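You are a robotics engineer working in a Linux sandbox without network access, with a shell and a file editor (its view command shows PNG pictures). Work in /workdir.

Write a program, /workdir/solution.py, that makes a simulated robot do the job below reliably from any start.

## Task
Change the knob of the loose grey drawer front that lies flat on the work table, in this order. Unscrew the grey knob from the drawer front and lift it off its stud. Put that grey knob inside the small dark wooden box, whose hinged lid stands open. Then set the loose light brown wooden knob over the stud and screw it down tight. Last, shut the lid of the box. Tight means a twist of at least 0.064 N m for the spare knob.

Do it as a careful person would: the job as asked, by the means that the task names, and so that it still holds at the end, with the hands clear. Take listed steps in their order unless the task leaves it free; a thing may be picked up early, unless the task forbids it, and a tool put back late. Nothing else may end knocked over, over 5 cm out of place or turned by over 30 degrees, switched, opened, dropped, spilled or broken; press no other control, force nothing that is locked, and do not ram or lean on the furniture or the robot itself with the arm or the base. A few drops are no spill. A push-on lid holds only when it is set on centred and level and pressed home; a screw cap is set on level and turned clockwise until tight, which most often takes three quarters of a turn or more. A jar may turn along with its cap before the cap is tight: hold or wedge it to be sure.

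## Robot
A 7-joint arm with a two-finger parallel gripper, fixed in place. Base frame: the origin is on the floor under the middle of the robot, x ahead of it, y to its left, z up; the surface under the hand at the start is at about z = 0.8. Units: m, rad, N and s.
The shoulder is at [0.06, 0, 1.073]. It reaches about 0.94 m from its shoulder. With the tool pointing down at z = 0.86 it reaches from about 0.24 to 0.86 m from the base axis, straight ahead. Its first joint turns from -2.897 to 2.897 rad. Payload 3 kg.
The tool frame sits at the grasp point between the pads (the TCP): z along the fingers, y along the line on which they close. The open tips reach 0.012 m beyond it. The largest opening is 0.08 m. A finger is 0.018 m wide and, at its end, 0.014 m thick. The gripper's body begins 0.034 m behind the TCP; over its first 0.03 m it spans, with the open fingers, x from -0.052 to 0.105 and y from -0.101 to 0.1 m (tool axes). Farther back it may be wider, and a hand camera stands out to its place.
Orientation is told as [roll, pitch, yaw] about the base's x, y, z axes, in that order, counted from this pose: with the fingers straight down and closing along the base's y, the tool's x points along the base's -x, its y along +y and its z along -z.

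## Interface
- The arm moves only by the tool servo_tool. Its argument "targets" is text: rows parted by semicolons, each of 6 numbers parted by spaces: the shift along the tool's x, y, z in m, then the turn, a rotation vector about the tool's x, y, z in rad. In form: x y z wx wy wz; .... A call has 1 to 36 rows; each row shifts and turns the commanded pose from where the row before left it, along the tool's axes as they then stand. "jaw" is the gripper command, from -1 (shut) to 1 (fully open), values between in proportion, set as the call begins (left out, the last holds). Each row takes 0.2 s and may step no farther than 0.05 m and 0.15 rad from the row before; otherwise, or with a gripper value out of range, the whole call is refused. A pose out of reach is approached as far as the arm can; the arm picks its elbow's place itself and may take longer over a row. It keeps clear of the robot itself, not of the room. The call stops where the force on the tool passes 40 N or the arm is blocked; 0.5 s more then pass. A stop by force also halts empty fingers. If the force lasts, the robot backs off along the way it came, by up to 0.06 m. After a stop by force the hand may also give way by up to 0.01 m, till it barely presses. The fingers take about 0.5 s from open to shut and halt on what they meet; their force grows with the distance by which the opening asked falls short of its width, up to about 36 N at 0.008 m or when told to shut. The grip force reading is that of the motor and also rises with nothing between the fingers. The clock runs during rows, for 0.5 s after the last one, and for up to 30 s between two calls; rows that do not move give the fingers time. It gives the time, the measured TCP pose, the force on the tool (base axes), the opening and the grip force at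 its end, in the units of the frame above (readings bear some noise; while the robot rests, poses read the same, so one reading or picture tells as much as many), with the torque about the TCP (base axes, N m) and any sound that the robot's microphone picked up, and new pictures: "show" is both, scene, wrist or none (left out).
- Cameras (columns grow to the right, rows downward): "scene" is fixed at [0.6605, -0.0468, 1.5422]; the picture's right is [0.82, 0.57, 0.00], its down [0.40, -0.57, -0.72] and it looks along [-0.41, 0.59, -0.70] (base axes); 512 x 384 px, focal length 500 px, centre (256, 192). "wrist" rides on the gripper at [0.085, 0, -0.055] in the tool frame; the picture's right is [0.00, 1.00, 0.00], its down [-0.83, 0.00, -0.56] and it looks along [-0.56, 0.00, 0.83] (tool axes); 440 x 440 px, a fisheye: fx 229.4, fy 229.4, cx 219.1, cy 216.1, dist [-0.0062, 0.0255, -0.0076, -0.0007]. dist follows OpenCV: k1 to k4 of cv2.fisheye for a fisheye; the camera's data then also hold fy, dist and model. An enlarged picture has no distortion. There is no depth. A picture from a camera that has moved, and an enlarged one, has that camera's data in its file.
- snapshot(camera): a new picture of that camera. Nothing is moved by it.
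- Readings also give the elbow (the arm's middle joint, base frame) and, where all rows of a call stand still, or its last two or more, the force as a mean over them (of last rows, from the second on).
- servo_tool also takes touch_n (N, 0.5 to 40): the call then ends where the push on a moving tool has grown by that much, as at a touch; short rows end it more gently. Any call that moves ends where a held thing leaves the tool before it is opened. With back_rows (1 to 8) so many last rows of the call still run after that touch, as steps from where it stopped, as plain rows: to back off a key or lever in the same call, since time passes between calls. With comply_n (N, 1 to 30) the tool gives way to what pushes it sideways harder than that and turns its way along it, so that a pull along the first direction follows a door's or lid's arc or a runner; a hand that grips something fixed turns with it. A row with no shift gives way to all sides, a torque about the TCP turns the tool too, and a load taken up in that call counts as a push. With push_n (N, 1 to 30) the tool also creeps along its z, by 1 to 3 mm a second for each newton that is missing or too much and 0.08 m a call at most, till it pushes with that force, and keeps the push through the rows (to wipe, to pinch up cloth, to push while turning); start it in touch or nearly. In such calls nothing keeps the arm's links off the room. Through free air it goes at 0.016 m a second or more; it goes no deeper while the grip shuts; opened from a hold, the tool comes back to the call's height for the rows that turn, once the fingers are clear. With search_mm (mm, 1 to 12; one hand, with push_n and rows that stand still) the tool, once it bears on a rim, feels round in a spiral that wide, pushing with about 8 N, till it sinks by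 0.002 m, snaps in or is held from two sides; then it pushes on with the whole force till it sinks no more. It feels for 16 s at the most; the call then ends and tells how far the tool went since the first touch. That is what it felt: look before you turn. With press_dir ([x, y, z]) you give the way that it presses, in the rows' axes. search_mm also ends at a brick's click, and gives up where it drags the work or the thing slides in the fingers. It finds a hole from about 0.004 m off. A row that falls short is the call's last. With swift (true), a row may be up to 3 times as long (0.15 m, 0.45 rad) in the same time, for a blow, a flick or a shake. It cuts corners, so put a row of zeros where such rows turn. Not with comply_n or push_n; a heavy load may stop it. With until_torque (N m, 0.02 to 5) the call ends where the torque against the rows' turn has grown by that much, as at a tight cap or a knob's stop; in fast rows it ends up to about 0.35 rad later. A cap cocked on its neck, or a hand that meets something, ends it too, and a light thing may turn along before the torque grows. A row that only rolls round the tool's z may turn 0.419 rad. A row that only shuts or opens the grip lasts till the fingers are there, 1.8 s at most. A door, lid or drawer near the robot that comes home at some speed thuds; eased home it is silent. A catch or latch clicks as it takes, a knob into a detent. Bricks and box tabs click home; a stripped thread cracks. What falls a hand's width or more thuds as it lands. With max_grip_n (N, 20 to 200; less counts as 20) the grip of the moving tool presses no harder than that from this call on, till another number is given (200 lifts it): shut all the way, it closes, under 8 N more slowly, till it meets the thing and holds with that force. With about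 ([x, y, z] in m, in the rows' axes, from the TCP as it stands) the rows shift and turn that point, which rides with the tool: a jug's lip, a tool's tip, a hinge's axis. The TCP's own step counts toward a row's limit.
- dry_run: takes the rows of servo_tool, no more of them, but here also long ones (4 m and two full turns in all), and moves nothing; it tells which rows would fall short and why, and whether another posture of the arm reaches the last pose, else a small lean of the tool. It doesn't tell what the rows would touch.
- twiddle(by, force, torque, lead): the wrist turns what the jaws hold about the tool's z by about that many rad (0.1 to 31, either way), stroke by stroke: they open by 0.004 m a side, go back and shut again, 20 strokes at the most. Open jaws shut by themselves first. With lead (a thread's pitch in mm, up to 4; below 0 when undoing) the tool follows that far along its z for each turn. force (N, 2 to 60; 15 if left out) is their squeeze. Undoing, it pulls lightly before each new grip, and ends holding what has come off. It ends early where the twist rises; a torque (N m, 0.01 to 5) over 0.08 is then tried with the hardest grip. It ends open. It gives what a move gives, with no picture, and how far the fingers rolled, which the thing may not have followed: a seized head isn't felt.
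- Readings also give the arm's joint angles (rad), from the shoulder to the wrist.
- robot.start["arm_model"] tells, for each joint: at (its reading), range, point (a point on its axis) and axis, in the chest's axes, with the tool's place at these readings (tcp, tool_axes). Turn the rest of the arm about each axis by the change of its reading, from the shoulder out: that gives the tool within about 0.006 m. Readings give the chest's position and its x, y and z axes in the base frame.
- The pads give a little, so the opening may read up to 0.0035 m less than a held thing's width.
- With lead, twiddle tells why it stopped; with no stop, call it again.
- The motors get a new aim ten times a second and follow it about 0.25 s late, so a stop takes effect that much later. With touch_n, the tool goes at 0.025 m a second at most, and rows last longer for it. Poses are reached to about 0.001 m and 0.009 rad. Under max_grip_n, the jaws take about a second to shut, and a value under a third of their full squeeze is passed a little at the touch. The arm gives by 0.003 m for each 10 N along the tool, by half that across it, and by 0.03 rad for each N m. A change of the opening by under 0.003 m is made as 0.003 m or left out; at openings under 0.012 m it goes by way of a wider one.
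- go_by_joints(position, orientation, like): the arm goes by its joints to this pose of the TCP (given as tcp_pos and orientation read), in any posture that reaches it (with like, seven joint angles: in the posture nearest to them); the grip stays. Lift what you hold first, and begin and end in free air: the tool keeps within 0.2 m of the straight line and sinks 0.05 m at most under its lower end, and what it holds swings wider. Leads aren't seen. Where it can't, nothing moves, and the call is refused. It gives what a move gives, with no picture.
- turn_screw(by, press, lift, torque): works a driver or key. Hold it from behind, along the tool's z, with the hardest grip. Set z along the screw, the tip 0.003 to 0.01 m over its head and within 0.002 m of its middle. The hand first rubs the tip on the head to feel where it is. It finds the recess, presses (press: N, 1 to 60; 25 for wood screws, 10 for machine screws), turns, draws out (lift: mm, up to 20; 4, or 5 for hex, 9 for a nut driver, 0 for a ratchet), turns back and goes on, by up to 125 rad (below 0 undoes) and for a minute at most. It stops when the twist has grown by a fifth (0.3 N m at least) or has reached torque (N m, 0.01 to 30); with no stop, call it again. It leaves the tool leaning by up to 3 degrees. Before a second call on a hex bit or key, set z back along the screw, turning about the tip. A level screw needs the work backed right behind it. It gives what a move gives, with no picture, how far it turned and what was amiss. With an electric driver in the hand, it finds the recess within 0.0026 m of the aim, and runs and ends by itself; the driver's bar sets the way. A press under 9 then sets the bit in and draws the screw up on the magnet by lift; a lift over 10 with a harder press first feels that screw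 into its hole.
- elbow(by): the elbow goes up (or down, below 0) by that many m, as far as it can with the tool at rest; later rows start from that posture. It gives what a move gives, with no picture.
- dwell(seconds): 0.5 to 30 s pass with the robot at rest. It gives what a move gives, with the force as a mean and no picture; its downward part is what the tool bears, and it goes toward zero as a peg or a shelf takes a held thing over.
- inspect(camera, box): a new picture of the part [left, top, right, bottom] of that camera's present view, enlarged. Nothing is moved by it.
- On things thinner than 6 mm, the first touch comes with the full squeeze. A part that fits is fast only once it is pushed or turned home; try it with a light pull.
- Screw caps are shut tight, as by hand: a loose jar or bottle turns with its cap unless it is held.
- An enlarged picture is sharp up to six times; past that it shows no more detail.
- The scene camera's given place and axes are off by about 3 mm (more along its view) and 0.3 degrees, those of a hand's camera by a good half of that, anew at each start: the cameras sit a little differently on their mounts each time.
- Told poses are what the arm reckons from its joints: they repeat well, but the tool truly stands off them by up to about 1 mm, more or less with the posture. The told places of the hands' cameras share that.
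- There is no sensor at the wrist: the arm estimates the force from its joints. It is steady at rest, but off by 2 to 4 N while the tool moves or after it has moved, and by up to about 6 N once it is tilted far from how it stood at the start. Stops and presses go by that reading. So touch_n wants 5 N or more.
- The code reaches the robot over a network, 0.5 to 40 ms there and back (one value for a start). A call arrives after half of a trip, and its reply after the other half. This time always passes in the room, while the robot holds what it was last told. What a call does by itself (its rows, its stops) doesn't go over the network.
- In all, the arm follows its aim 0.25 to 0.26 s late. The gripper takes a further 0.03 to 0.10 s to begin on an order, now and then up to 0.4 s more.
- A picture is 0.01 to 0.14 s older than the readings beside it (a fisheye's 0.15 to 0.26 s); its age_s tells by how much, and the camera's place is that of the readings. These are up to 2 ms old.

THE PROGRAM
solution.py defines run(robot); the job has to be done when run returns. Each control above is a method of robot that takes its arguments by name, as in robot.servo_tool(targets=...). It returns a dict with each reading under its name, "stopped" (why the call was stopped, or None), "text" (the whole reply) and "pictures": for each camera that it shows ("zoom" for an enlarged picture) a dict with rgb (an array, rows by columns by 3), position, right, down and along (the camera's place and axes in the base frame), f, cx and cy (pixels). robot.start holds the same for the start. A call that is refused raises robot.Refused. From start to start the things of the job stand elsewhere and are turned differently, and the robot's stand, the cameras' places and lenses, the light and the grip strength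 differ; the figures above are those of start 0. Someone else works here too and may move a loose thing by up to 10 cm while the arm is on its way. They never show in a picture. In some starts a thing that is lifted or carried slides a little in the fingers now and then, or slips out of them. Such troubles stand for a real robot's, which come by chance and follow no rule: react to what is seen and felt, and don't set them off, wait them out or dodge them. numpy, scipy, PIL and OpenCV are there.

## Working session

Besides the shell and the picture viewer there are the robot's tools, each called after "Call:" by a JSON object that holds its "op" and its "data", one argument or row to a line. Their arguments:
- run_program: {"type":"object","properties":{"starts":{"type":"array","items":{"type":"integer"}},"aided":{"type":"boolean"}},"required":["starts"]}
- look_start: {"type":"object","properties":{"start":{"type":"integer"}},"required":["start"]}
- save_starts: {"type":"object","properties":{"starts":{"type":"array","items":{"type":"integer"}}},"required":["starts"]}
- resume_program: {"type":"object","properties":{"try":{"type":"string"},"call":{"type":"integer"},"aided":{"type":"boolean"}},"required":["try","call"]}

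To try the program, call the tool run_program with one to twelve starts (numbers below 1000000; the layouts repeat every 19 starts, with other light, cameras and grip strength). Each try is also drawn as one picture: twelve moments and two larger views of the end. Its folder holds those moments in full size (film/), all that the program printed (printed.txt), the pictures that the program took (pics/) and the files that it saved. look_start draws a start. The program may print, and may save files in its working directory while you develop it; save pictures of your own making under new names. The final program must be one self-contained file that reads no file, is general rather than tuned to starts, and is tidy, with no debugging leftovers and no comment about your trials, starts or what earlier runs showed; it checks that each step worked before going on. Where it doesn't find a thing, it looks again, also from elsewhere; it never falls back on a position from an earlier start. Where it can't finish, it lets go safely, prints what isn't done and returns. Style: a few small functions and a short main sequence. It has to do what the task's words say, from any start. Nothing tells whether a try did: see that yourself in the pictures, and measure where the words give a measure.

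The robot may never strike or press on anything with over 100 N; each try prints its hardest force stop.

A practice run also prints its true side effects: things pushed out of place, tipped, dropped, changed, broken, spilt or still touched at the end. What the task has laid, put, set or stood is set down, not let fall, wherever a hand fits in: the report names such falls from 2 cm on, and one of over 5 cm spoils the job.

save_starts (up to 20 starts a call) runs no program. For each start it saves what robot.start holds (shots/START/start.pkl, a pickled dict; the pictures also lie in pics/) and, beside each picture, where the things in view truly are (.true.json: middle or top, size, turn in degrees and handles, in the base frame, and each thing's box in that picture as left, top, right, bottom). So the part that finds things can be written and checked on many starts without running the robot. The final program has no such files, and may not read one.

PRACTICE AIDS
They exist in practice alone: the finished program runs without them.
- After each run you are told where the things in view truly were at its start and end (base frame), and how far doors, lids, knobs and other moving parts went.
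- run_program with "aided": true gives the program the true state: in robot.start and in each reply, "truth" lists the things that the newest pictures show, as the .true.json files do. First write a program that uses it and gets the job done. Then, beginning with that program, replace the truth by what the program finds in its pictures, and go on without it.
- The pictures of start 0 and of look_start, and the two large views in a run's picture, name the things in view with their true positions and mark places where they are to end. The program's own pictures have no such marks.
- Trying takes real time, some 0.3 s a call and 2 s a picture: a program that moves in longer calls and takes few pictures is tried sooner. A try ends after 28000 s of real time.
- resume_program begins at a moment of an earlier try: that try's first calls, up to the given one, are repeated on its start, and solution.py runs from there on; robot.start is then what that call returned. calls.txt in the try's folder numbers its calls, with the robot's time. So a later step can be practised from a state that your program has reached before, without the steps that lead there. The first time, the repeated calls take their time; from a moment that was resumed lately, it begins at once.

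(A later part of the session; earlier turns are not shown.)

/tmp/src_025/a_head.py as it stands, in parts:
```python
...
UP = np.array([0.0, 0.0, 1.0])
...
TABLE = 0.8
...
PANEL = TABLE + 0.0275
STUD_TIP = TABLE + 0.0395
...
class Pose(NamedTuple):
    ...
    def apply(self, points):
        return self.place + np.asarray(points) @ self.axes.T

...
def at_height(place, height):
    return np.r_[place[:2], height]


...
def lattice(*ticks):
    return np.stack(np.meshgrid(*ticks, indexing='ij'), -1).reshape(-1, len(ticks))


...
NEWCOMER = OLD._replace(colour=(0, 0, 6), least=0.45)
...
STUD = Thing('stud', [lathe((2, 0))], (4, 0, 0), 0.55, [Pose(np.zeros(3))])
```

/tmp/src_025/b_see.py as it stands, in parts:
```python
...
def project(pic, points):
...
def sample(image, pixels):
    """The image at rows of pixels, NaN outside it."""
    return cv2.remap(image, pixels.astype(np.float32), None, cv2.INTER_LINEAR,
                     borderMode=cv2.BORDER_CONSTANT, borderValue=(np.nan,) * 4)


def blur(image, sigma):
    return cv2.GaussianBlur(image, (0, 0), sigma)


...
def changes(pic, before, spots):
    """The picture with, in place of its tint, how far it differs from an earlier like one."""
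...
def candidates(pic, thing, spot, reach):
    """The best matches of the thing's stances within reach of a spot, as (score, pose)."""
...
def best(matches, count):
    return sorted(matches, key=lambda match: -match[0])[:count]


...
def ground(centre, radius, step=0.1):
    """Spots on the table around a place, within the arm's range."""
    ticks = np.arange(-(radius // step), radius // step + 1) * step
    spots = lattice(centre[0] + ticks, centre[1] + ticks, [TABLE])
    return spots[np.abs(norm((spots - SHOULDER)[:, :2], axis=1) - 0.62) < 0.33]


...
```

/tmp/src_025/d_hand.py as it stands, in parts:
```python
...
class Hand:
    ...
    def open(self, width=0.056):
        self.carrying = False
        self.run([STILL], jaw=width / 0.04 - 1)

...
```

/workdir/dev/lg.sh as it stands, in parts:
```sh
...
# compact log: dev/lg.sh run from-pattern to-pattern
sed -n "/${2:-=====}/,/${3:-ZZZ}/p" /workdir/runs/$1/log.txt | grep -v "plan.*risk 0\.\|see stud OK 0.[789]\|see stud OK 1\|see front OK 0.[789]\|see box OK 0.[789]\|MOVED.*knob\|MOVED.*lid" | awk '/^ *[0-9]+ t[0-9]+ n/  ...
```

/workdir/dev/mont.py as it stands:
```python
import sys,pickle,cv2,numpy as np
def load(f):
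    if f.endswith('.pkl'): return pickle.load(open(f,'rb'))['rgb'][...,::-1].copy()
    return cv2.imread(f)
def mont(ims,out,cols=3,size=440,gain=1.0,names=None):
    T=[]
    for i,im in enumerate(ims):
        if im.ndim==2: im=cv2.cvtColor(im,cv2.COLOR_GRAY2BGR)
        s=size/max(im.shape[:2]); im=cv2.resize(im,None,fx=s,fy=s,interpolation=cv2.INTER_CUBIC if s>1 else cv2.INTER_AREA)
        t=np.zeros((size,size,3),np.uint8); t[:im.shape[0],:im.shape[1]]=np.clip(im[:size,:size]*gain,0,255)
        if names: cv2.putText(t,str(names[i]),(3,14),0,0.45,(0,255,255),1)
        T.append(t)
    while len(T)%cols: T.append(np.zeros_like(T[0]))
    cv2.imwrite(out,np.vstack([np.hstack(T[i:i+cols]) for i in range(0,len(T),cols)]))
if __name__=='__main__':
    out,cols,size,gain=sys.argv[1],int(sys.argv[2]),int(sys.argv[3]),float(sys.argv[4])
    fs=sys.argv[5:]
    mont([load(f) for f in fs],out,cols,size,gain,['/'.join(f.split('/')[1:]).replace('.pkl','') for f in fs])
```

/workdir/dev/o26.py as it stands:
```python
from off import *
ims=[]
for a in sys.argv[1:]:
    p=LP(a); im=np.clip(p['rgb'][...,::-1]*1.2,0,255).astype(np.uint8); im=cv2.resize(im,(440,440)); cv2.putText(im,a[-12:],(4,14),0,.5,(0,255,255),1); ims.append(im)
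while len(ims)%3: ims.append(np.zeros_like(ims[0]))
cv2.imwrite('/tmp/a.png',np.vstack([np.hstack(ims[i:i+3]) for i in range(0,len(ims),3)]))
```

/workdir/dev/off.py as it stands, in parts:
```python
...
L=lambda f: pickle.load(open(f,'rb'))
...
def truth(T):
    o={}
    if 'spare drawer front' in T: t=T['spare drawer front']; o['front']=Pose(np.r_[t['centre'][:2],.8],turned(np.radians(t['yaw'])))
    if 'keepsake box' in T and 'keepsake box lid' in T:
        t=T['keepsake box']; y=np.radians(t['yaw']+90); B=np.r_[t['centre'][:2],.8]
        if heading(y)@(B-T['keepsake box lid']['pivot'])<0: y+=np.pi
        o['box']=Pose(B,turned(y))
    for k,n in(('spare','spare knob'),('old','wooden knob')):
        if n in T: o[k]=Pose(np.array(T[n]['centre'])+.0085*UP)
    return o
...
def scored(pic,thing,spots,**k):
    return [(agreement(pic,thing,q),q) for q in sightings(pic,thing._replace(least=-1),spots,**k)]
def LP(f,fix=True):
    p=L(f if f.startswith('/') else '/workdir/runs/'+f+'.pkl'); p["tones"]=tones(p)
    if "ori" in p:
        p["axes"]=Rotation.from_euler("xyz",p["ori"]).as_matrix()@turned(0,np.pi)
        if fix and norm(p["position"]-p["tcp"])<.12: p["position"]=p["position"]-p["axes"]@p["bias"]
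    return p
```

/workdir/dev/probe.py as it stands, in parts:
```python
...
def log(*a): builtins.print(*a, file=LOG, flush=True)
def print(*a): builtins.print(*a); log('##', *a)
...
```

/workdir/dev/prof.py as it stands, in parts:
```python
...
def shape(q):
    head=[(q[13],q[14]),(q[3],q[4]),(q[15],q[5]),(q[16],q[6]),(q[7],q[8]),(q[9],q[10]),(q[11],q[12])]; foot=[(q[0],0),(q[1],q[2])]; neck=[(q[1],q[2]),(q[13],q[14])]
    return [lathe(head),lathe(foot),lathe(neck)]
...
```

```bash
cd /workdir; grep -n -m1 -B4 -A9 "PAIR hang" runs/026_start103/log.txt | cut -c1-200; tail -22 runs/026_start104/log.txt | cut -c1-200; python3 dev/o26.py 026_start103/p{14,15} 026_start104/p{34,35}
```

```text
61- 41 pic p13 wrist
62- 42 t80 n2  [0.2511, 0.6566, 0.8536] [0.007, -0.003, -0.063] F [0.0, 0.2, 1.7]  T -0.08 w 0.0559 q7 0.962  
63- 43 t81 n1 {'jaw': -1, 'max_grip_n': 20} [0.2509, 0.656, 0.8535] [0.005, -0.004, -0.063] F [0.26, 0.1, 1.32] M T -0.11 w 0.0348 q7 0.963  
64- 44 t82 n2  [0.2509, 0.656, 0.8535] [0.005, -0.004, -0.063] F [-0.9, -1.9, 7.0]  T -0.11 w 0.0348 q7 0.963  
65:PAIR hang
66- 45 pic p14 wrist
67- 46 t84 n2  [0.2508, 0.6567, 0.8663] [0.007, -0.003, -0.063] F [1.7, 3.2, 2.3]  T -0.16 w 0.0346 q7 0.97  
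68- 47 pic p15 wrist
69- 48 t84 n2  [0.2515, 0.6565, 0.8625] [0.005, -0.002, -0.063] F [-0.6, -3.6, 18.6]  T -0.11 w 0.0346 q7 0.97  
70- 49 t86 n1 {'jaw': 0.3999999999999999} [0.2516, 0.6567, 0.8625] [0.005, -0.002, -0.063] F [1.06, -0.65, 1.93] M T -0.11 w 0.0556 q7 0.97  
71- 50 t87 n3  [0.2505, 0.656, 0.8532] [0.001, -0.002, 0.785] F [0.1, 1.1, 1.9]  T -0.19 w 0.0556 q7 0.187  
72- 51 t88 n2  [0.251, 0.6559, 0.8534] [0.002, -0.002, 0.777] F [0.2, 1.2, 1.7]  T -0.17 w 0.0556 q7 0.194  
73-PAIR free
74- 52 pic p16 wrist
 98 t115 n2  [0.3192, 0.6504, 0.8651] [0.003, 0.007, -3.07] F [2.0, 1.1, -4.7]  T -0.08 w 0.0346 q7 -1.995  
   MOVED spare drawer front [0.32, 0.651, 0.82] 135.0 -> [0.32, 0.65, 0.831] 135.0 0 None
 99 pic p31 wrist
100 t116 n2  [0.3193, 0.6509, 0.8542] [0.003, 0.007, -3.07] F [1.0, 2.8, -6.6]  T 0.19 w 0.0346 q7 -1.993  
101 t117 n1 {'jaw': 0.3999999999999999} [0.3193, 0.651, 0.8543] [0.003, 0.007, -3.07] F [0.99, 1.8, -2.35] M T 0.05 w 0.0555 q7 -1.993  
102 t118 n3  [0.3189, 0.6506, 0.8537] [0.007, 0.003, -2.236] F [1.8, 0.9, -0.1]  T -0.03 w 0.0555 q7 -2.752  
103 t119 n2  [0.3192, 0.6505, 0.8531] [0.005, 0.003, -2.243] F [0.8, -0.2, -0.2]  T 0.03 w 0.0555 q7 -2.747  
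PAIR free
   MOVED spare drawer front [0.32, 0.65, 0.831] 135.0 -> [0.32, 0.65, 0.82] 135.0 0 None
104 pic p32 wrist
105 t120 n2  [0.3194, 0.6502, 0.8655] [0.005, 0.003, -2.243] F [0.9, 0.6, -0.3]  T -0.07 w 0.0555 q7 -2.749  
106 pic p33 wrist
107 t121 n2  [0.3193, 0.6505, 0.8537] [0.005, 0.003, -2.243] F [2.2, 0.6, -0.3]  T 0.18 w 0.0555 q7 -2.745  
108 t122 n1 {'jaw': -1, 'max_grip_n': 20} [0.3195, 0.6504, 0.8535] [0.002, -0.002, -2.236] F [1.59, 0.77, -0.11] M T 0.05 w 0.0346 q7 -2.756  
109 t123 n2  [0.3195, 0.6504, 0.8535] [0.002, 0.0, -2.236] F [0.0, -1.6, 5.5]  T 0.07 w 0.0346 q7 -2.756  
PAIR hang
110 pic p34 wrist
111 t124 n2  [0.3196, 0.6516, 0.8691] [0.001, 0.003, -2.234] F [-0.2, -0.5, 9.9]  T 0.11 w 0.0338 q7 -2.77  
112 pic p35 wrist
113 t125 n2  [0.3195, 0.652, 0.8713] [0.002, 0.009, -2.234] F [-0.4, -9.3, 28.9]  T -0.02 w 0.0266 q7 -2.766  
114 t127 n1 {'jaw': 0.3999999999999999} [0.3204, 0.6537, 0.8746] [0.0, 0.007, -2.231] F [2.0, 0.16, 0.48] M T 0.0 w 0.0562 q7 -2.77  
115 t128 n2  [0.3197, 0.6501, 0.9034] [0.0, 0.007, -2.239] F [1.3, 1.5, -2.0]  T 0.04 w 0.0562 q7 -2.765  
```

View /tmp/a.png

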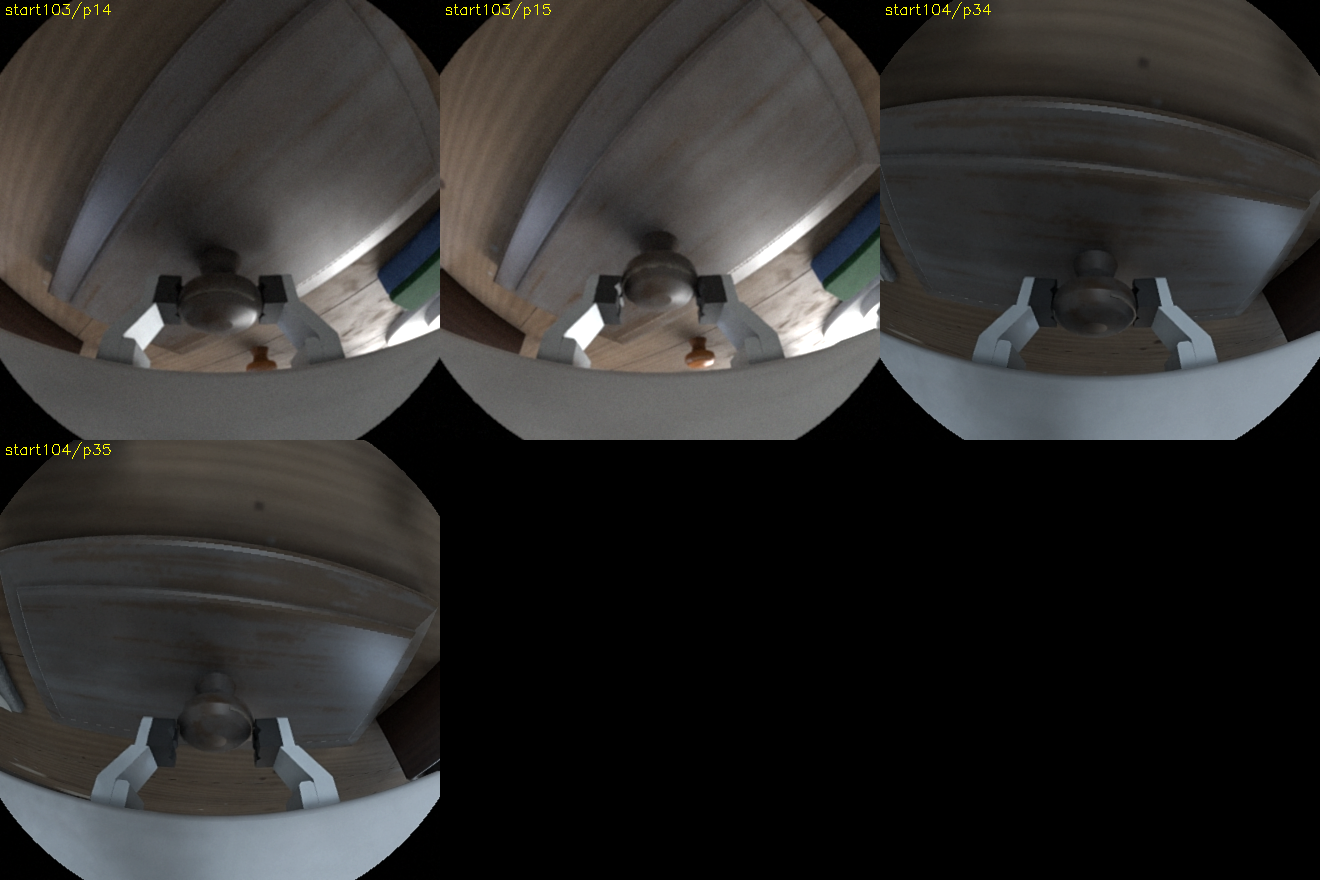

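```bash
cd /workdir; cat > dev/o30.py <<'E'
from off import *
import re
def likeness(before, after, pixels, moved):
    first, second = ((blur(pic['tones'], 1.5) - blur(pic['tones'], 4))[..., 0].clip(-0.01, 0.01) for pic in (before, after))
    first = np.nan_to_num(sample(first, pixels[None]))
    return max(cv2.matchTemplate(first, np.nan_to_num(sample(second, (moved + shift)[None])), cv2.TM_CCORR_NORMED).item() for shift in lattice(range(-3, 4), range(-3, 4)))
def both(before,after):
    front=Pose(*before['known']['drawer front'])
    face=front.apply(lattice(np.arange(-0.14, 0.14, 0.002), np.arange(-0.076, 0.077, 0.001), [PANEL - TABLE]))
    face = face[project(before, face)[:, 1] < before['cy'] + 10]
    px=project(before,face)
    kn=before['tcp']+lattice(np.arange(-.012,.0121,.002),np.arange(-.012,.0121,.002),np.arange(-.02,.009,.002))
    kp=project(before,kn)
    return '%.2f/%.2f k %.2f/%.2f'%(*(likeness(before,after,px,project(p,face)) for p in (after,before)),*(likeness(before,after,kp,project(p,kn)) for p in (after,before)))
for d in sorted(glob.glob('/workdir/runs/026_*')):
    ls=open(d+'/log.txt').read().split('\n'); o={'free':[],'hang':[]}
    for i,l in enumerate(ls):
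        if l.startswith('PAIR'):
            ps=[re.search(r'pic (p\d+)',x).group(1) for x in ls[i:i+6] if ' pic p' in x][:2]
            o[l.split()[1]].append(both(*(LP(d+'/'+p+'.pkl') for p in ps)))
    for k in o: print(d[-3:],k,' | '.join(o[k]))
for d,ps in L('/tmp/pairs.pkl'):
    if ps[0]>'p21': print(d[-4:],ps[0],both(*(LP(d+'/'+p+'.pkl') for p in ps)))
E
python3 dev/o30.py
```

```text
103 free 0.60/0.12 k 0.25/0.38 | 0.64/0.11 k 0.27/0.32 | 0.58/0.09 k 0.21/0.30 | 0.65/0.02 k 0.21/0.56 | 0.77/0.16 k 0.15/1.00 | 0.73/0.04 k 0.25/-0.02
103 hang 0.58/0.12 k 0.23/0.46 | 0.10/0.68 k 0.15/0.78 | 0.08/0.68 k 0.01/0.96 | -0.03/0.76 k 0.10/0.98 | 0.20/0.85 k 0.04/1.00 | 0.08/0.81 k -0.01/0.99
104 free 0.65/0.15 k 0.17/0.99 | 0.73/0.04 k 0.23/0.89 | 0.71/0.15 k 0.00/0.00 | 0.76/0.05 k 0.30/0.34 | 0.79/0.15 k 0.17/0.50 | 0.79/0.07 k 0.35/0.26
104 hang 0.11/0.75 k 0.08/0.93 | -0.01/0.84 k 0.19/0.95 | 0.12/0.82 k 0.07/1.00 | 0.07/0.78 k 0.09/0.90 | 0.18/0.85 k 0.04/0.93 | 0.74/0.11 k 0.27/0.07
105 free 0.60/0.15 k 0.14/1.00 | 0.69/0.03 k 0.24/-0.06 | 0.58/0.12 k 0.17/0.55 | 0.67/0.07 k 0.29/0.56 | 0.75/0.12 k 0.25/0.34 | 0.74/0.10 k 0.30/0.36
105 hang 0.07/0.66 k 0.12/0.97 | 0.05/0.71 k 0.17/0.90 | 0.09/0.70 k 0.09/0.85 | 0.05/0.70 k 0.16/0.94 | 0.13/0.77 k 0.16/0.98 | -0.01/0.80 k 0.13/1.00
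t16 free 0.63/0.13 k 0.17/0.62 | 0.72/0.06 k 0.26/0.15 | 0.70/0.09 k 0.16/0.38 | 0.62/0.12 k 0.26/0.36 | 0.76/0.14 k 0.15/0.04 | 0.76/0.11 k 0.21/0.56
t16 hang 0.11/0.68 k 0.02/0.99 | 0.10/0.81 k 0.09/0.82 | 0.11/0.75 k 0.03/0.91 | 0.07/0.74 k 0.00/0.95 | 0.12/0.85 k 0.05/0.94 | -0.02/0.84 k 0.09/1.00
rt18 p39 0.49/0.69 k 0.35/0.95
t101 p22 0.71/0.17 k 0.12/1.00
t102 p22 0.86/0.49 k 0.01/0.65
t102 p40 0.56/0.78 k 0.42/1.00
t103 p22 0.77/0.40 k -0.04/1.00
t104 p22 0.52/0.42 k 0.34/0.36
t104 p40 0.46/0.86 k 0.37/0.99
t105 p22 0.50/0.36 k 0.20/0.48
t105 p41 0.50/0.72 k 0.36/0.98
rt16 p22 0.48/0.35 k 0.22/0.91
rt16 p41 0.57/0.77 k 0.52/1.00
art3 p22 0.58/0.31 k 0.23/0.46
art7 p22 0.70/0.28 k 0.21/0.66
art7 p41 0.47/0.69 k 0.00/0.00
```

```bash
cd /workdir; python3 - <<'E'
s=open('dev/o30.py').read()
s=s.replace("first, second = ((blur(pic['tones'], 1.5) - blur(pic['tones'], 4))[..., 0].clip(-0.01, 0.01) for pic in (before, after))","first, second = (np.log(blur(np.float32(pic['rgb'].mean(2)+8), 1.5) / blur(np.float32(pic['rgb'].mean(2)+8), 4)).clip(-0.01, 0.01) for pic in (before, after))")
s=s.replace("face = face[project(before, face)[:, 1] < before['cy'] + 10]","q=project(before, face)-(before['cx'],before['cy']); face=face[(q[:,1]<10)&(norm(q,axis=1)<215)]")
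open('dev/o30.py','w').write(s)
E
python3 dev/o30.py
```

```text
103 free 0.62/0.12 k 0.65/0.20 | 0.66/0.11 k 0.65/0.08 | 0.60/0.08 k 0.65/0.13 | 0.67/0.01 k 0.56/0.12 | 0.80/0.18 k 0.59/0.07 | 0.77/0.06 k 0.59/0.07
103 hang 0.59/0.11 k 0.57/0.03 | 0.09/0.68 k 0.32/0.95 | 0.08/0.67 k 0.09/0.87 | -0.03/0.76 k -0.02/0.93 | 0.23/0.84 k -0.01/0.93 | 0.09/0.82 k -0.08/0.94
104 free 0.67/0.15 k 0.61/0.10 | 0.79/0.04 k 0.65/0.12 | 0.74/0.14 k 0.63/0.09 | 0.80/0.06 k 0.61/0.06 | 0.84/0.16 k 0.41/0.06 | 0.83/0.08 k 0.59/-0.05
104 hang 0.12/0.75 k 0.26/0.92 | -0.03/0.85 k 0.24/0.96 | 0.12/0.81 k 0.08/0.94 | 0.06/0.78 k -0.19/0.96 | 0.20/0.87 k -0.03/0.95 | 0.81/0.11 k 0.51/-0.04
105 free 0.62/0.14 k 0.58/0.09 | 0.72/0.04 k 0.64/0.05 | 0.61/0.10 k 0.56/0.16 | 0.70/0.06 k 0.56/0.12 | 0.80/0.13 k 0.51/0.07 | 0.78/0.10 k 0.63/-0.05
105 hang 0.08/0.65 k 0.13/0.90 | 0.05/0.72 k 0.18/0.95 | 0.08/0.68 k 0.03/0.92 | 0.04/0.70 k -0.03/0.94 | 0.16/0.78 k -0.04/0.91 | -0.01/0.80 k -0.11/0.94
t16 free 0.66/0.14 k 0.49/0.04 | 0.76/0.07 k 0.66/0.02 | 0.75/0.09 k 0.57/0.13 | 0.65/0.12 k 0.52/0.14 | 0.82/0.15 k 0.48/0.01 | 0.80/0.12 k 0.57/-0.08
t16 hang 0.12/0.68 k 0.09/0.91 | 0.10/0.81 k 0.19/0.96 | 0.11/0.74 k 0.01/0.94 | 0.07/0.73 k -0.05/0.97 | 0.13/0.85 k -0.05/0.94 | -0.03/0.84 k 0.04/0.94
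rt18 p39 0.49/0.69 k 0.35/0.92
t101 p22 0.73/0.17 k 0.14/0.92
t102 p22 0.87/0.50 k 0.08/0.95
t102 p40 0.57/0.79 k 0.06/0.94
t103 p22 0.78/0.40 k 0.10/0.93
t104 p22 0.54/0.44 k 0.12/0.94
t104 p40 0.44/0.86 k 0.09/0.94
t105 p22 0.50/0.37 k 0.15/0.92
t105 p41 0.52/0.73 k 0.17/0.93
rt16 p22 0.48/0.36 k 0.14/0.94
rt16 p41 0.59/0.77 k 0.01/0.93
art3 p22 0.59/0.32 k 0.10/0.94
art7 p22 0.71/0.29 k 0.09/0.94
art7 p41 0.48/0.70 k 0.02/0.92
```

```bash
cd /workdir; grep -n -B8 -A8 "pic p14 " runs/025_start104/log.txt | cut -c1-170; grep -n -B3 -A4 "pic p30 " runs/026_start104/log.txt | cut -c1-170; grep -n -B6 -A12 "pic p40 " runs/025_start104/log.txt | cut -c1-170
```

```text
169-   mismatch 15.8
170-149 t268 n2  [0.3187, 0.6526, 0.8611] [-0.002, 0.0, -2.23] F [2.8, 1.2, -2.2]  T 0.11 w 0.035 q7 -2.697  
171-150 t269 n1 {'jaw': 0.3999999999999999} [0.3187, 0.6526, 0.8603] [-0.002, 0.0, -2.23] F [2.17, 1.15, -1.01] M T 0.1 w 0.0559 q7 -2.697  
172-151 t271 n11  [0.3186, 0.6529, 0.8608] [0.0, 0.007, -0.164] F [2.0, 0.3, -1.1]  T 0.0 w 0.0559 q7 1.14  
173-152 t272 n2  [0.3185, 0.652, 0.8619] [0.0, 0.007, -0.159] F [2.2, 0.3, -0.7]  T -0.05 w 0.0559 q7 1.134  
174-153 t274 n1 {'jaw': -1, 'max_grip_n': 20} [0.3191, 0.6523, 0.862] [0.0, 0.007, -0.159] F [2.68, 0.99, -0.75] M T -0.06 w 0.0346 q7 1.134  
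175-154 t275 n2  [0.3191, 0.6523, 0.862] [0.0, 0.007, -0.159] F [1.7, -1.1, 5.0]  T -0.05 w 0.0346 q7 1.134  
176-155 t278 n11  [0.3184, 0.6524, 0.8627] [0.0, 0.0, -2.239] F [1.8, -2.4, 7.3]  T -0.08 w 0.0346 q7 -2.683  
177:156 pic p14 wrist
178-157 t278 n2  [0.3181, 0.6519, 0.8653] [0.0, -0.002, -2.236] F [2.8, 0.9, -7.3]  T -0.21 w 0.0346 q7 -2.684  
179-158 pic p15 wrist
180-   mismatch 16.6
181-   mismatch 14.9
182-159 t280 n2  [0.3189, 0.6527, 0.8627] [0.0, 0.0, -2.238] F [0.7, -1.4, 3.3]  T -0.03 w 0.0346 q7 -2.684  
183-160 t282 n1 {'jaw': 0.3999999999999999} [0.3187, 0.6526, 0.8636] [0.0, 0.0, -2.238] F [1.24, -0.3, -1.04] M T -0.04 w 0.0555 q7 -2.684  
184-161 t285 n11  [0.3194, 0.6519, 0.8614] [0.0, 0.004, -0.159] F [1.2, 1.1, -1.0]  T 0.08 w 0.0555 q7 1.155  
185-162 t286 n2  [0.3188, 0.6522, 0.8626] [0.0, 0.004, -0.154] F [1.6, 0.9, -0.3]  T 0.07 w 0.0555 q7 1.15  
131- 95 t113 n1 {'jaw': -1, 'max_grip_n': 20} [0.3188, 0.6511, 0.8538] [0.003, 0.007, -3.07] F [1.66, 0.58, 0.23] M T 0.18 w 0.0346 q7 -1.995  
132- 96 t114 n2  [0.3188, 0.6511, 0.8538] [0.005, 0.007, -3.068] F [0.9, -0.8, 5.6]  T 0.25 w 0.0346 q7 -1.997  
133-PAIR hang
134: 97 pic p30 wrist
135- 98 t115 n2  [0.3192, 0.6504, 0.8651] [0.003, 0.007, -3.07] F [2.0, 1.1, -4.7]  T -0.08 w 0.0346 q7 -1.995  
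136-   MOVED spare drawer front [0.32, 0.651, 0.82] 135.0 -> [0.32, 0.65, 0.831] 135.0 0 None
137- 99 pic p31 wrist
138-100 t116 n2  [0.3193, 0.6509, 0.8542] [0.003, 0.007, -3.07] F [1.0, 2.8, -6.6]  T 0.19 w 0.0346 q7 -1.993  
321-251 t445 n4  [0.3174, 0.651, 0.8784] [0.002, -0.208, 2.848] F [2.4, 1.9, 0.1]  T 0.11 w 0.0346 q7 -1.611  
322-252 t447 n7 {'touch_n': 7} [0.3174, 0.652, 0.866] [0.004, -0.208, 2.848] F [1.7, -0.3, 1.0]  T 0.16 w 0.0346 q7 -1.609  stopped in row 7: the force on the tool change
323-   MOVED spare knob [0.318, 0.653, 0.882] 119.0 -> [0.319, 0.652, 0.857] 118.0 0 None
324-253 pic p39 zoom
325-   see held OK 0.77/0.00 err -2.6 -1.3 -0.0 tilt 2/0
326-254 t451 n20  [0.3186, 0.6505, 0.8656] [0.007, -0.241, 0.847] F [3.1, 4.3, 2.6]  T 0.04 w 0.0346 q7 0.407  
327:255 pic p40 wrist
328-256 t452 n2  [0.3183, 0.6497, 0.8703] [0.007, -0.237, 0.848] F [1.7, 1.1, -6.2]  T -0.15 w 0.0346 q7 0.403  
329-257 pic p41 wrist
330-   mismatch 13.8
331-   mismatch 4.9
332-258 t453 n2  [0.3188, 0.65, 0.8658] [0.007, -0.239, 0.848] F [1.5, -0.5, -2.8]  T 0.09 w 0.0346 q7 0.405  
333-259 t454 n1 {'jaw': 0.3999999999999999} [0.3177, 0.6495, 0.8663] [0.007, -0.239, 0.848] F [2.58, 0.38, -1.59] M T -0.04 w 0.0555 q7 0.407  
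334-260 t455 n4  [0.3122, 0.6418, 0.9047] [0.007, -0.239, 0.848] F [2.1, 0.3, -0.3]  T -0.06 w 0.0555 q7 0.394  
335-   plan 25 risk 0.00 top 0.854 to [ 0.32  0.65  0.85  3.95 -0.    0.  ] 0.1s
336-   plan 28 risk 0.00 top 0.905 to [0.32 0.65 0.91 3.95 0.   0.  ] 0.1s
337-261 t462 n29  [0.3173, 0.6532, 0.9052] [-0.001, -0.005, -2.342] F [1.4, 1.2, -1.3]  T -0.02 w 0.0555 q7 -2.524  
338-262 t463 n3  [0.3166, 0.6525, 0.9051] [0.0, 0.005, -2.337] F [0.9, 0.3, -0.6]  T 0.04 w 0.0555 q7 -2.524  
339-263 pic p42 zoom
```

```bash
cd /workdir; cat > dev/o31.py <<'E'
from off import *
import re,os
from multiprocessing import Pool
cols=[(4,0,0),(4,-4,0),(4,-8,0),(5,-6,0),(6,-6,0),(3,-10,0)]
def job(f):
    p=LP(f); T=p['truth']; c=np.array(T['spare drawer front']['centre'])
    cov=any(n in T and norm(np.subtract(T[n]['centre'],c)[:2])<.006 and T[n]['centre'][2]<.862 for n in('wooden knob','spare knob'))
    tip=at_height(p['known']['drawer front'][0],STUD_TIP); o=[]
    for col in cols:
        s=scored(p,STUD._replace(colour=col),[tip],reach=.014)
        o.append((s[0][0],norm((s[0][1].place-c)[:2])*1000) if s else (0,0))
    return f,cov,p['tcp'][2],o
fs=[]
for d in sorted(glob.glob('/workdir/runs/02[1456]_*')):
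    if not os.path.exists(d+'/log.txt'): continue
    ls=open(d+'/log.txt').read().split('\n'); k=0
    for i,l in enumerate(ls):
        if 'see stud' in l and k<12: k+=1; fs.append(d+'/'+re.search(r'pic (p\d+)',ls[i-1]).group(1)+'.pkl')
R=Pool(os.cpu_count()).map(job,fs); pickle.dump(R,open('/tmp/stud.pkl','wb'))
for j,col in enumerate(cols):
    cov=sorted(r[3][j][0] for r in R if r[1]); ba=sorted((r[3][j][0],r[3][j][1]) for r in R if not r[1])
    print(col,len(cov),np.array(cov[-5:]),len(ba),np.array(ba[:9]).T[0],'err',np.array(sorted(e for s,e in ba)[-5:]))
E
nproc; time python3 dev/o31.py
```

```text
2
(4, 0, 0) 28 [0.22 0.22 0.22 0.23 0.29] 136 [0.4  0.42 0.43 0.44 0.49 0.58 0.58 0.6  0.6 ] err [4.83 5.01 5.17 5.21 5.41]
(4, -4, 0) 28 [0.21 0.22 0.24 0.24 0.32] 136 [0.52 0.59 0.6  0.6  0.6  0.67 0.7  0.71 0.72] err [4.83 5.01 5.17 5.21 5.41]
(4, -8, 0) 28 [0.2  0.21 0.23 0.28 0.35] 136 [0.54 0.74 0.74 0.75 0.75 0.78 0.78 0.78 0.79] err [4.83 5.01 5.17 5.21 5.41]
(5, -6, 0) 28 [0.21 0.21 0.23 0.28 0.35] 136 [0.56 0.7  0.71 0.72 0.72 0.76 0.78 0.79 0.81] err [4.83 5.01 5.17 5.21 5.41]
(6, -6, 0) 28 [0.21 0.23 0.24 0.27 0.37] 136 [0.6  0.72 0.73 0.73 0.74 0.78 0.8  0.81 0.81] err [4.83 5.01 5.17 5.21 5.41]
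(3, -10, 0) 28 [0.21 0.22 0.24 0.27 0.33] 136 [0.5  0.65 0.69 0.71 0.71 0.74 0.74 0.74 0.75] err [4.83 4.99 5.17 5.21 5.41]
real	0m49.153s
user	1m23.331s
sys	0m11.841s
```

```bash
cd /workdir; grep -c "see new" runs/*/log.txt | grep -v ":0"; cat > dev/o32.py <<'E'
from off import *
import re,os
from multiprocessing import Pool
def distinct(ms):
    o=[]
    for s,q in ms:
        if all(norm((q.place-p.place)[:2])>.03 for _,p in o): o.append((s,q))
    return o
def job(a):
    f,g=a; p=LP(f); b=LP(g); T=p['truth']; c=np.array(T['wooden knob']['centre']); front=Pose(*p['known']['drawer front'])
    spots=np.vstack([ground(front.place,.45),front.apply(lattice((-0.09, 0, 0.09), (-0.03, 0.03), [PANEL - TABLE]))])
    ch=changes(p,b,spots); only=dict(ch,tones=ch['tones']*np.float32([0,0,1])); o=''
    for pic,th in (ch,NEWCOMER),(only,NEWCOMER):
        m=distinct(best([x for s in spots for x in candidates(pic,th,s,.065)],999))
        k=[i for i,(s,q) in enumerate(m) if norm((q.place-c)[:2])<.025]
        o+=' | '+('rank %2d %.2f'%(k[0],m[k[0]][0]) if k else 'none        ')+' top '+' '.join('%.2f'%s for s,q in m[:3])
    return f[14:-4]+str(c)+str(project(p,c).round())+o
fs=[]
for d in sorted(glob.glob('/workdir/runs/0*')):
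    if not os.path.exists(d+'/log.txt'): continue
    ls=open(d+'/log.txt').read().split('\n'); k=0
    for i,l in enumerate(ls):
        if 'see new' in l and k<8 and 'pic p' in ls[i-1]:
            k+=1; f=d+'/'+re.search(r'pic (p\d+)',ls[i-1]).group(1)+'.pkl'; t=np.array(L(f)['tcp'])
            g=[x for x in sorted(glob.glob(d+'/p0[2-9].pkl')) if norm(L(x)['tcp']-t)<.005]
            if g and g[0]!=f: fs.append((f,g[0]))
for r in Pool(2).map(job,fs): print(r)
E
time python3 dev/o32.py
```

```text
runs/018_start20/log.txt:72
runs/018_start26/log.txt:27
runs/019_start14/log.txt:3
runs/021_start11/log.txt:2
runs/021_start18/log.txt:8
runs/021_start3/log.txt:88
runs/025_start3/log.txt:88
018_start20/p15[0.32 0.68 0.84][213.  68.] | rank  1 0.45 top 0.46 0.45 0.34 | rank  0 0.40 top 0.40 0.29 0.23
018_start20/p20[0.32 0.68 0.84][112.  93.] | rank  0 0.52 top 0.52 0.44 0.26 | rank  0 0.38 top 0.38 0.26 0.19
018_start20/p21[0.32 0.68 0.84][ 53. 146.] | rank  0 0.48 top 0.48 0.47 0.46 | rank  0 0.45 top 0.45 0.42 0.28
018_start20/p22[0.32 0.68 0.84][ 69. 262.] | rank  4 0.33 top 0.48 0.48 0.38 | rank  0 0.25 top 0.25 0.21 0.20
018_start20/p23[0.32 0.68 0.84][126. 231.] | rank  1 0.52 top 0.57 0.52 0.47 | rank  1 0.39 top 0.45 0.39 0.30
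018_start20/p24[0.32 0.68 0.84][214. 218.] | rank  2 0.44 top 0.49 0.47 0.44 | rank  0 0.35 top 0.35 0.29 0.29
018_start20/p25[0.32 0.68 0.84][303. 228.] | rank  1 0.44 top 0.47 0.44 0.42 | rank  1 0.39 top 0.42 0.39 0.34
018_start20/p26[0.32 0.68 0.84][316.  89.] | rank  0 0.46 top 0.46 0.42 0.35 | rank  0 0.32 top 0.32 0.28 0.27
018_start26/p15[0.59 0.07 0.82][275. 165.] | rank  0 0.50 top 0.50 0.45 0.44 | rank  0 0.34 top 0.34 0.32 0.26
018_start26/p20[0.48 0.08 0.81][248. 199.] | rank  2 0.36 top 0.46 0.38 0.36 | rank  0 0.32 top 0.32 0.26 0.22
018_start26/p26[0.45 0.08 0.82][246. 208.] | rank  0 0.47 top 0.47 0.45 0.44 | rank  0 0.37 top 0.37 0.26 0.26
018_start26/p31[0.45 0.22 0.81][192. 193.] | rank  2 0.36 top 0.44 0.42 0.36 | rank  0 0.26 top 0.26 0.26 0.24
018_start26/p32[0.45 0.22 0.81][136. 210.] | rank  1 0.43 top 0.45 0.43 0.37 | rank  0 0.31 top 0.31 0.27 0.26
018_start26/p33[0.45 0.22 0.81][107. 240.] | rank  0 0.46 top 0.46 0.44 0.42 | rank  0 0.37 top 0.37 0.34 0.29
018_start26/p39[0.29 0.01 0.81][243. 258.] | rank  2 0.48 top 0.52 0.49 0.48 | rank  0 0.37 top 0.37 0.36 0.27
018_start26/p44[0.29 0.01 0.81][245. 257.] | rank  1 0.46 top 0.47 0.46 0.43 | rank  0 0.39 top 0.39 0.36 0.30
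019_start14/p17[0.38 0.43 0.82][268. 161.] | rank  1 0.41 top 0.45 0.41 0.34 | rank  0 0.29 top 0.29 0.29 0.28
019_start14/p19[0.38 0.43 0.82][207. 155.] | rank  1 0.42 top 0.45 0.42 0.31 | rank  0 0.24 top 0.24 0.22 0.22
019_start14/p21[0.38 0.43 0.82][150. 168.] | rank  1 0.41 top 0.47 0.41 0.32 | rank  0 0.34 top 0.34 0.33 0.26
021_start11/p15[0.21 0.32 0.81][213. 222.] | rank  1 0.46 top 0.47 0.46 0.44 | rank  0 0.41 top 0.41 0.30 0.23
021_start11/p20[0.21 0.32 0.81][212. 221.] | rank  3 0.41 top 0.44 0.44 0.43 | none         top 0.38 0.31 0.23
021_start18/p15[0.29 0.63 0.84][203.  95.] | rank  4 0.31 top 0.48 0.35 0.33 | rank  1 0.25 top 0.26 0.25 0.21
021_start18/p18[0.29 0.63 0.84][118. 118.] | rank  3 0.29 top 0.47 0.37 0.29 | none         top 0.26 0.26 0.21
021_start18/p19[0.29 0.63 0.84][ 65. 159.] | rank  6 0.27 top 0.47 0.29 0.28 | rank  0 0.22 top 0.22 0.21 0.21
021_start18/p20[0.29 0.63 0.84][ 81. 277.] | none         top 0.45 0.43 0.33 | none         top 0.20 0.19 0.18
021_start18/p21[0.29 0.63 0.84][131. 252.] | rank  6 0.25 top 0.44 0.31 0.30 | rank  7 0.14 top 0.29 0.22 0.20
021_start18/p22[0.29 0.63 0.84][204. 240.] | rank  6 0.27 top 0.49 0.44 0.37 | rank  2 0.23 top 0.27 0.26 0.23
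021_start18/p23[0.29 0.63 0.84][284. 247.] | rank  1 0.43 top 0.48 0.43 0.41 | rank  0 0.37 top 0.37 0.28 0.26
021_start18/p24[0.29 0.63 0.84][293. 105.] | rank  0 0.43 top 0.43 0.42 0.42 | rank  0 0.39 top 0.39 0.25 0.23
021_start3/p17[0.33 0.34 0.85][273. 211.] | none         top 0.59 0.53 0.49 | rank 11 0.20 top 0.57 0.56 0.47
021_start3/p19[0.33 0.34 0.85][227. 204.] | rank  6 0.30 top 0.46 0.44 0.43 | rank  9 0.24 top 0.51 0.49 0.43
021_start3/p20[0.33 0.34 0.85][178. 209.] | rank 24 0.23 top 0.57 0.44 0.40 | none         top 0.63 0.38 0.37
021_start3/p22[0.33 0.34 0.85][182. 330.] | none         top 0.50 0.44 0.41 | none         top 0.35 0.34 0.30
021_start3/p23[0.33 0.34 0.85][227. 329.] | none         top 0.43 0.40 0.36 | none         top 0.35 0.29 0.28
021_start3/p24[0.33 0.34 0.85][270. 333.] | none         top 0.43 0.41 0.38 | none         top 0.42 0.27 0.23
021_start3/p25[0.33 0.34 0.85][300. 343.] | none         top 0.41 0.41 0.24 | none         top 0.32 0.21 0.16
021_start3/p26[0.33 0.34 0.85][309. 227.] | rank 11 0.33 top 0.69 0.63 0.57 | none         top 0.66 0.64 0.62
025_start3/p33[0.49 0.73 0.81][292.  23.] | rank  3 0.33 top 0.37 0.36 0.34 | rank  1 0.27 top 0.34 0.27 0.27
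025_start3/p34[0.49 0.73 0.81][177.  14.] | none         top 0.37 0.31 0.29 | rank  1 0.25 top 0.26 0.25 0.22
025_start3/p35[0.49 0.73 0.81][81. 56.] | rank  2 0.36 top 0.38 0.37 0.36 | rank  5 0.26 top 0.33 0.29 0.29
025_start3/p36[0.49 0.73 0.81][ 97. 188.] | none         top 0.44 0.41 0.40 | rank  1 0.31 top 0.32 0.31 0.27
025_start3/p37[0.49 0.73 0.81][183. 163.] | rank  3 0.35 top 0.39 0.38 0.37 | rank  0 0.29 top 0.29 0.25 0.21
025_start3/p38[0.49 0.73 0.81][281. 168.] | none         top 0.42 0.40 0.37 | none         top 0.30 0.25 0.22
025_start3/p39[0.49 0.73 0.81][359. 199.] | none         top 0.42 0.38 0.30 | rank  1 0.32 top 0.34 0.32 0.29
025_start3/p40[0.49 0.73 0.81][377.  73.] | rank  1 0.36 top 0.39 0.36 0.33 | rank  0 0.35 top 0.35 0.25 0.22
real	5m6.588s
user	9m46.874s
sys	0m0.306s
```

```bash
cd /workdir; cat > dev/o33.py <<'E'
from off import *
import re,os
def newcomers(pic, before, spots, S, K, W, M):
    warp = cv2.estimateAffine2D(project(before, spots[::37]), project(pic, spots[::37]))[0]
    earlier = cv2.warpAffine(before['tones'], warp, pic['tones'].shape[1::-1],borderValue=(np.nan,)*3)
    change = blur(pic['tones'] - earlier, S)
    change = np.nan_to_num(norm((change - np.nanmedian(change, (0, 1))) * np.float32(W), axis=2))
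    if M==0: change = blur(cv2.erode(change, np.ones((K, K))),2.5)
    if M==1: change = blur(cv2.medianBlur(change.clip(0,.25), 5),3)-blur(change.clip(0,.25),10)
    if M==2: change = blur(change.clip(0,.15),3.5)-blur(change.clip(0,.15),9)
    if M==3: change = cv2.erode(change, np.ones((K, K))); change=blur(change,3)-blur(change,10)
    v = np.nan_to_num(sample(change, project(pic, spots + 0.018 * UP)[None])[0]); o=[]
    for _ in range(8):
        o.append(spots[v.argmax()]); v[norm(spots - o[-1], axis=1) < 0.05] = -1
    return o
if not os.path.exists('/tmp/fs.pkl'):
  fs=[]
  for d in sorted(glob.glob('/workdir/runs/0*')):
    if not os.path.exists(d+'/log.txt') or '021_start3' in d: continue
    ls=open(d+'/log.txt').read().split('\n'); k=0
    for i,l in enumerate(ls):
        if 'see new' in l and k<16 and 'pic p' in ls[i-1]:
            k+=1; f=d+'/'+re.search(r'pic (p\d+)',ls[i-1]).group(1)+'.pkl'; t=np.array(L(f)['tcp'])
            g=[x for x in sorted(glob.glob(d+'/p0[2-9].pkl')) if norm(L(x)['tcp']-t)<.005]
            if g and g[0]!=f: fs.append((f,g[0]))
  pickle.dump(fs,open('/tmp/fs.pkl','wb'))
D=[(f,LP(f),LP(g)) for f,g in L('/tmp/fs.pkl')]
for cfg in [(.8,3,(.7,1,1),0),(.8,5,(.7,1,1),0),(1.2,5,(.7,1,1),0),(1,5,(.5,1.5,1.5),0),(1,5,(1,1,1),0),(.8,3,(.7,1,1),1),(.8,3,(.7,1,1),2),(.8,3,(.7,1,1),3),(.8,5,(.7,1,1),3),(1,5,(.5,1.5,1.5),3)]:
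    s='';last=''
    for f,p,b in D:
        c=np.array(p['truth']['wooden knob']['centre']); front=Pose(*p['known']['drawer front'])
        k=[i for i,q in enumerate(newcomers(p,b,ground(front.place,.45,.01),*cfg)) if norm((q-c)[:2])<.028]
        s+=(' ' if f[:26]!=last else '')+(str(k[0]) if k else '-'); last=f[:26]
    print(s,cfg)
E
time python3 dev/o33.py
```

```text
 2000021020000211 000000---------- 000 00 1-0-3500 0100000001201000 (0.8, 3, (0.7, 1, 1), 0)
 2000021120000211 000000---------- 000 00 230-4600 0100000001201000 (0.8, 5, (0.7, 1, 1), 0)
 2000121120000211 000000---------- 000 00 2-0-4500 0100000002200000 (1.2, 5, (0.7, 1, 1), 0)
 1000021100000211 000000---------- 000 00 1-0-2400 0000000000000000 (1, 5, (0.5, 1.5, 1.5), 0)
 2000131120001211 000000---------- 030 00 240-5500 0100000001201000 (1, 5, (1, 1, 1), 0)
 2000151020000210 000000---------- 100 00 05073300 0300000001501000 (0.8, 3, (0.7, 1, 1), 1)
 -1003410-2001511 ---000---------- 100 -0 17063300 -65011-0-05011-- (0.8, 3, (0.7, 1, 1), 2)
 2000051020000310 000000---------- 000 00 1-0-3400 0200000002301000 (0.8, 3, (0.7, 1, 1), 3)
 2000051120000211 000000---------- -00 00 230-5700 0200000002211000 (0.8, 5, (0.7, 1, 1), 3)
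 0000041100000211 000000---------- 000 00 1-1-2500 0000000000000000 (1, 5, (0.5, 1.5, 1.5), 3)
real	0m10.286s
user	0m9.401s
sys	0m1.377s
```

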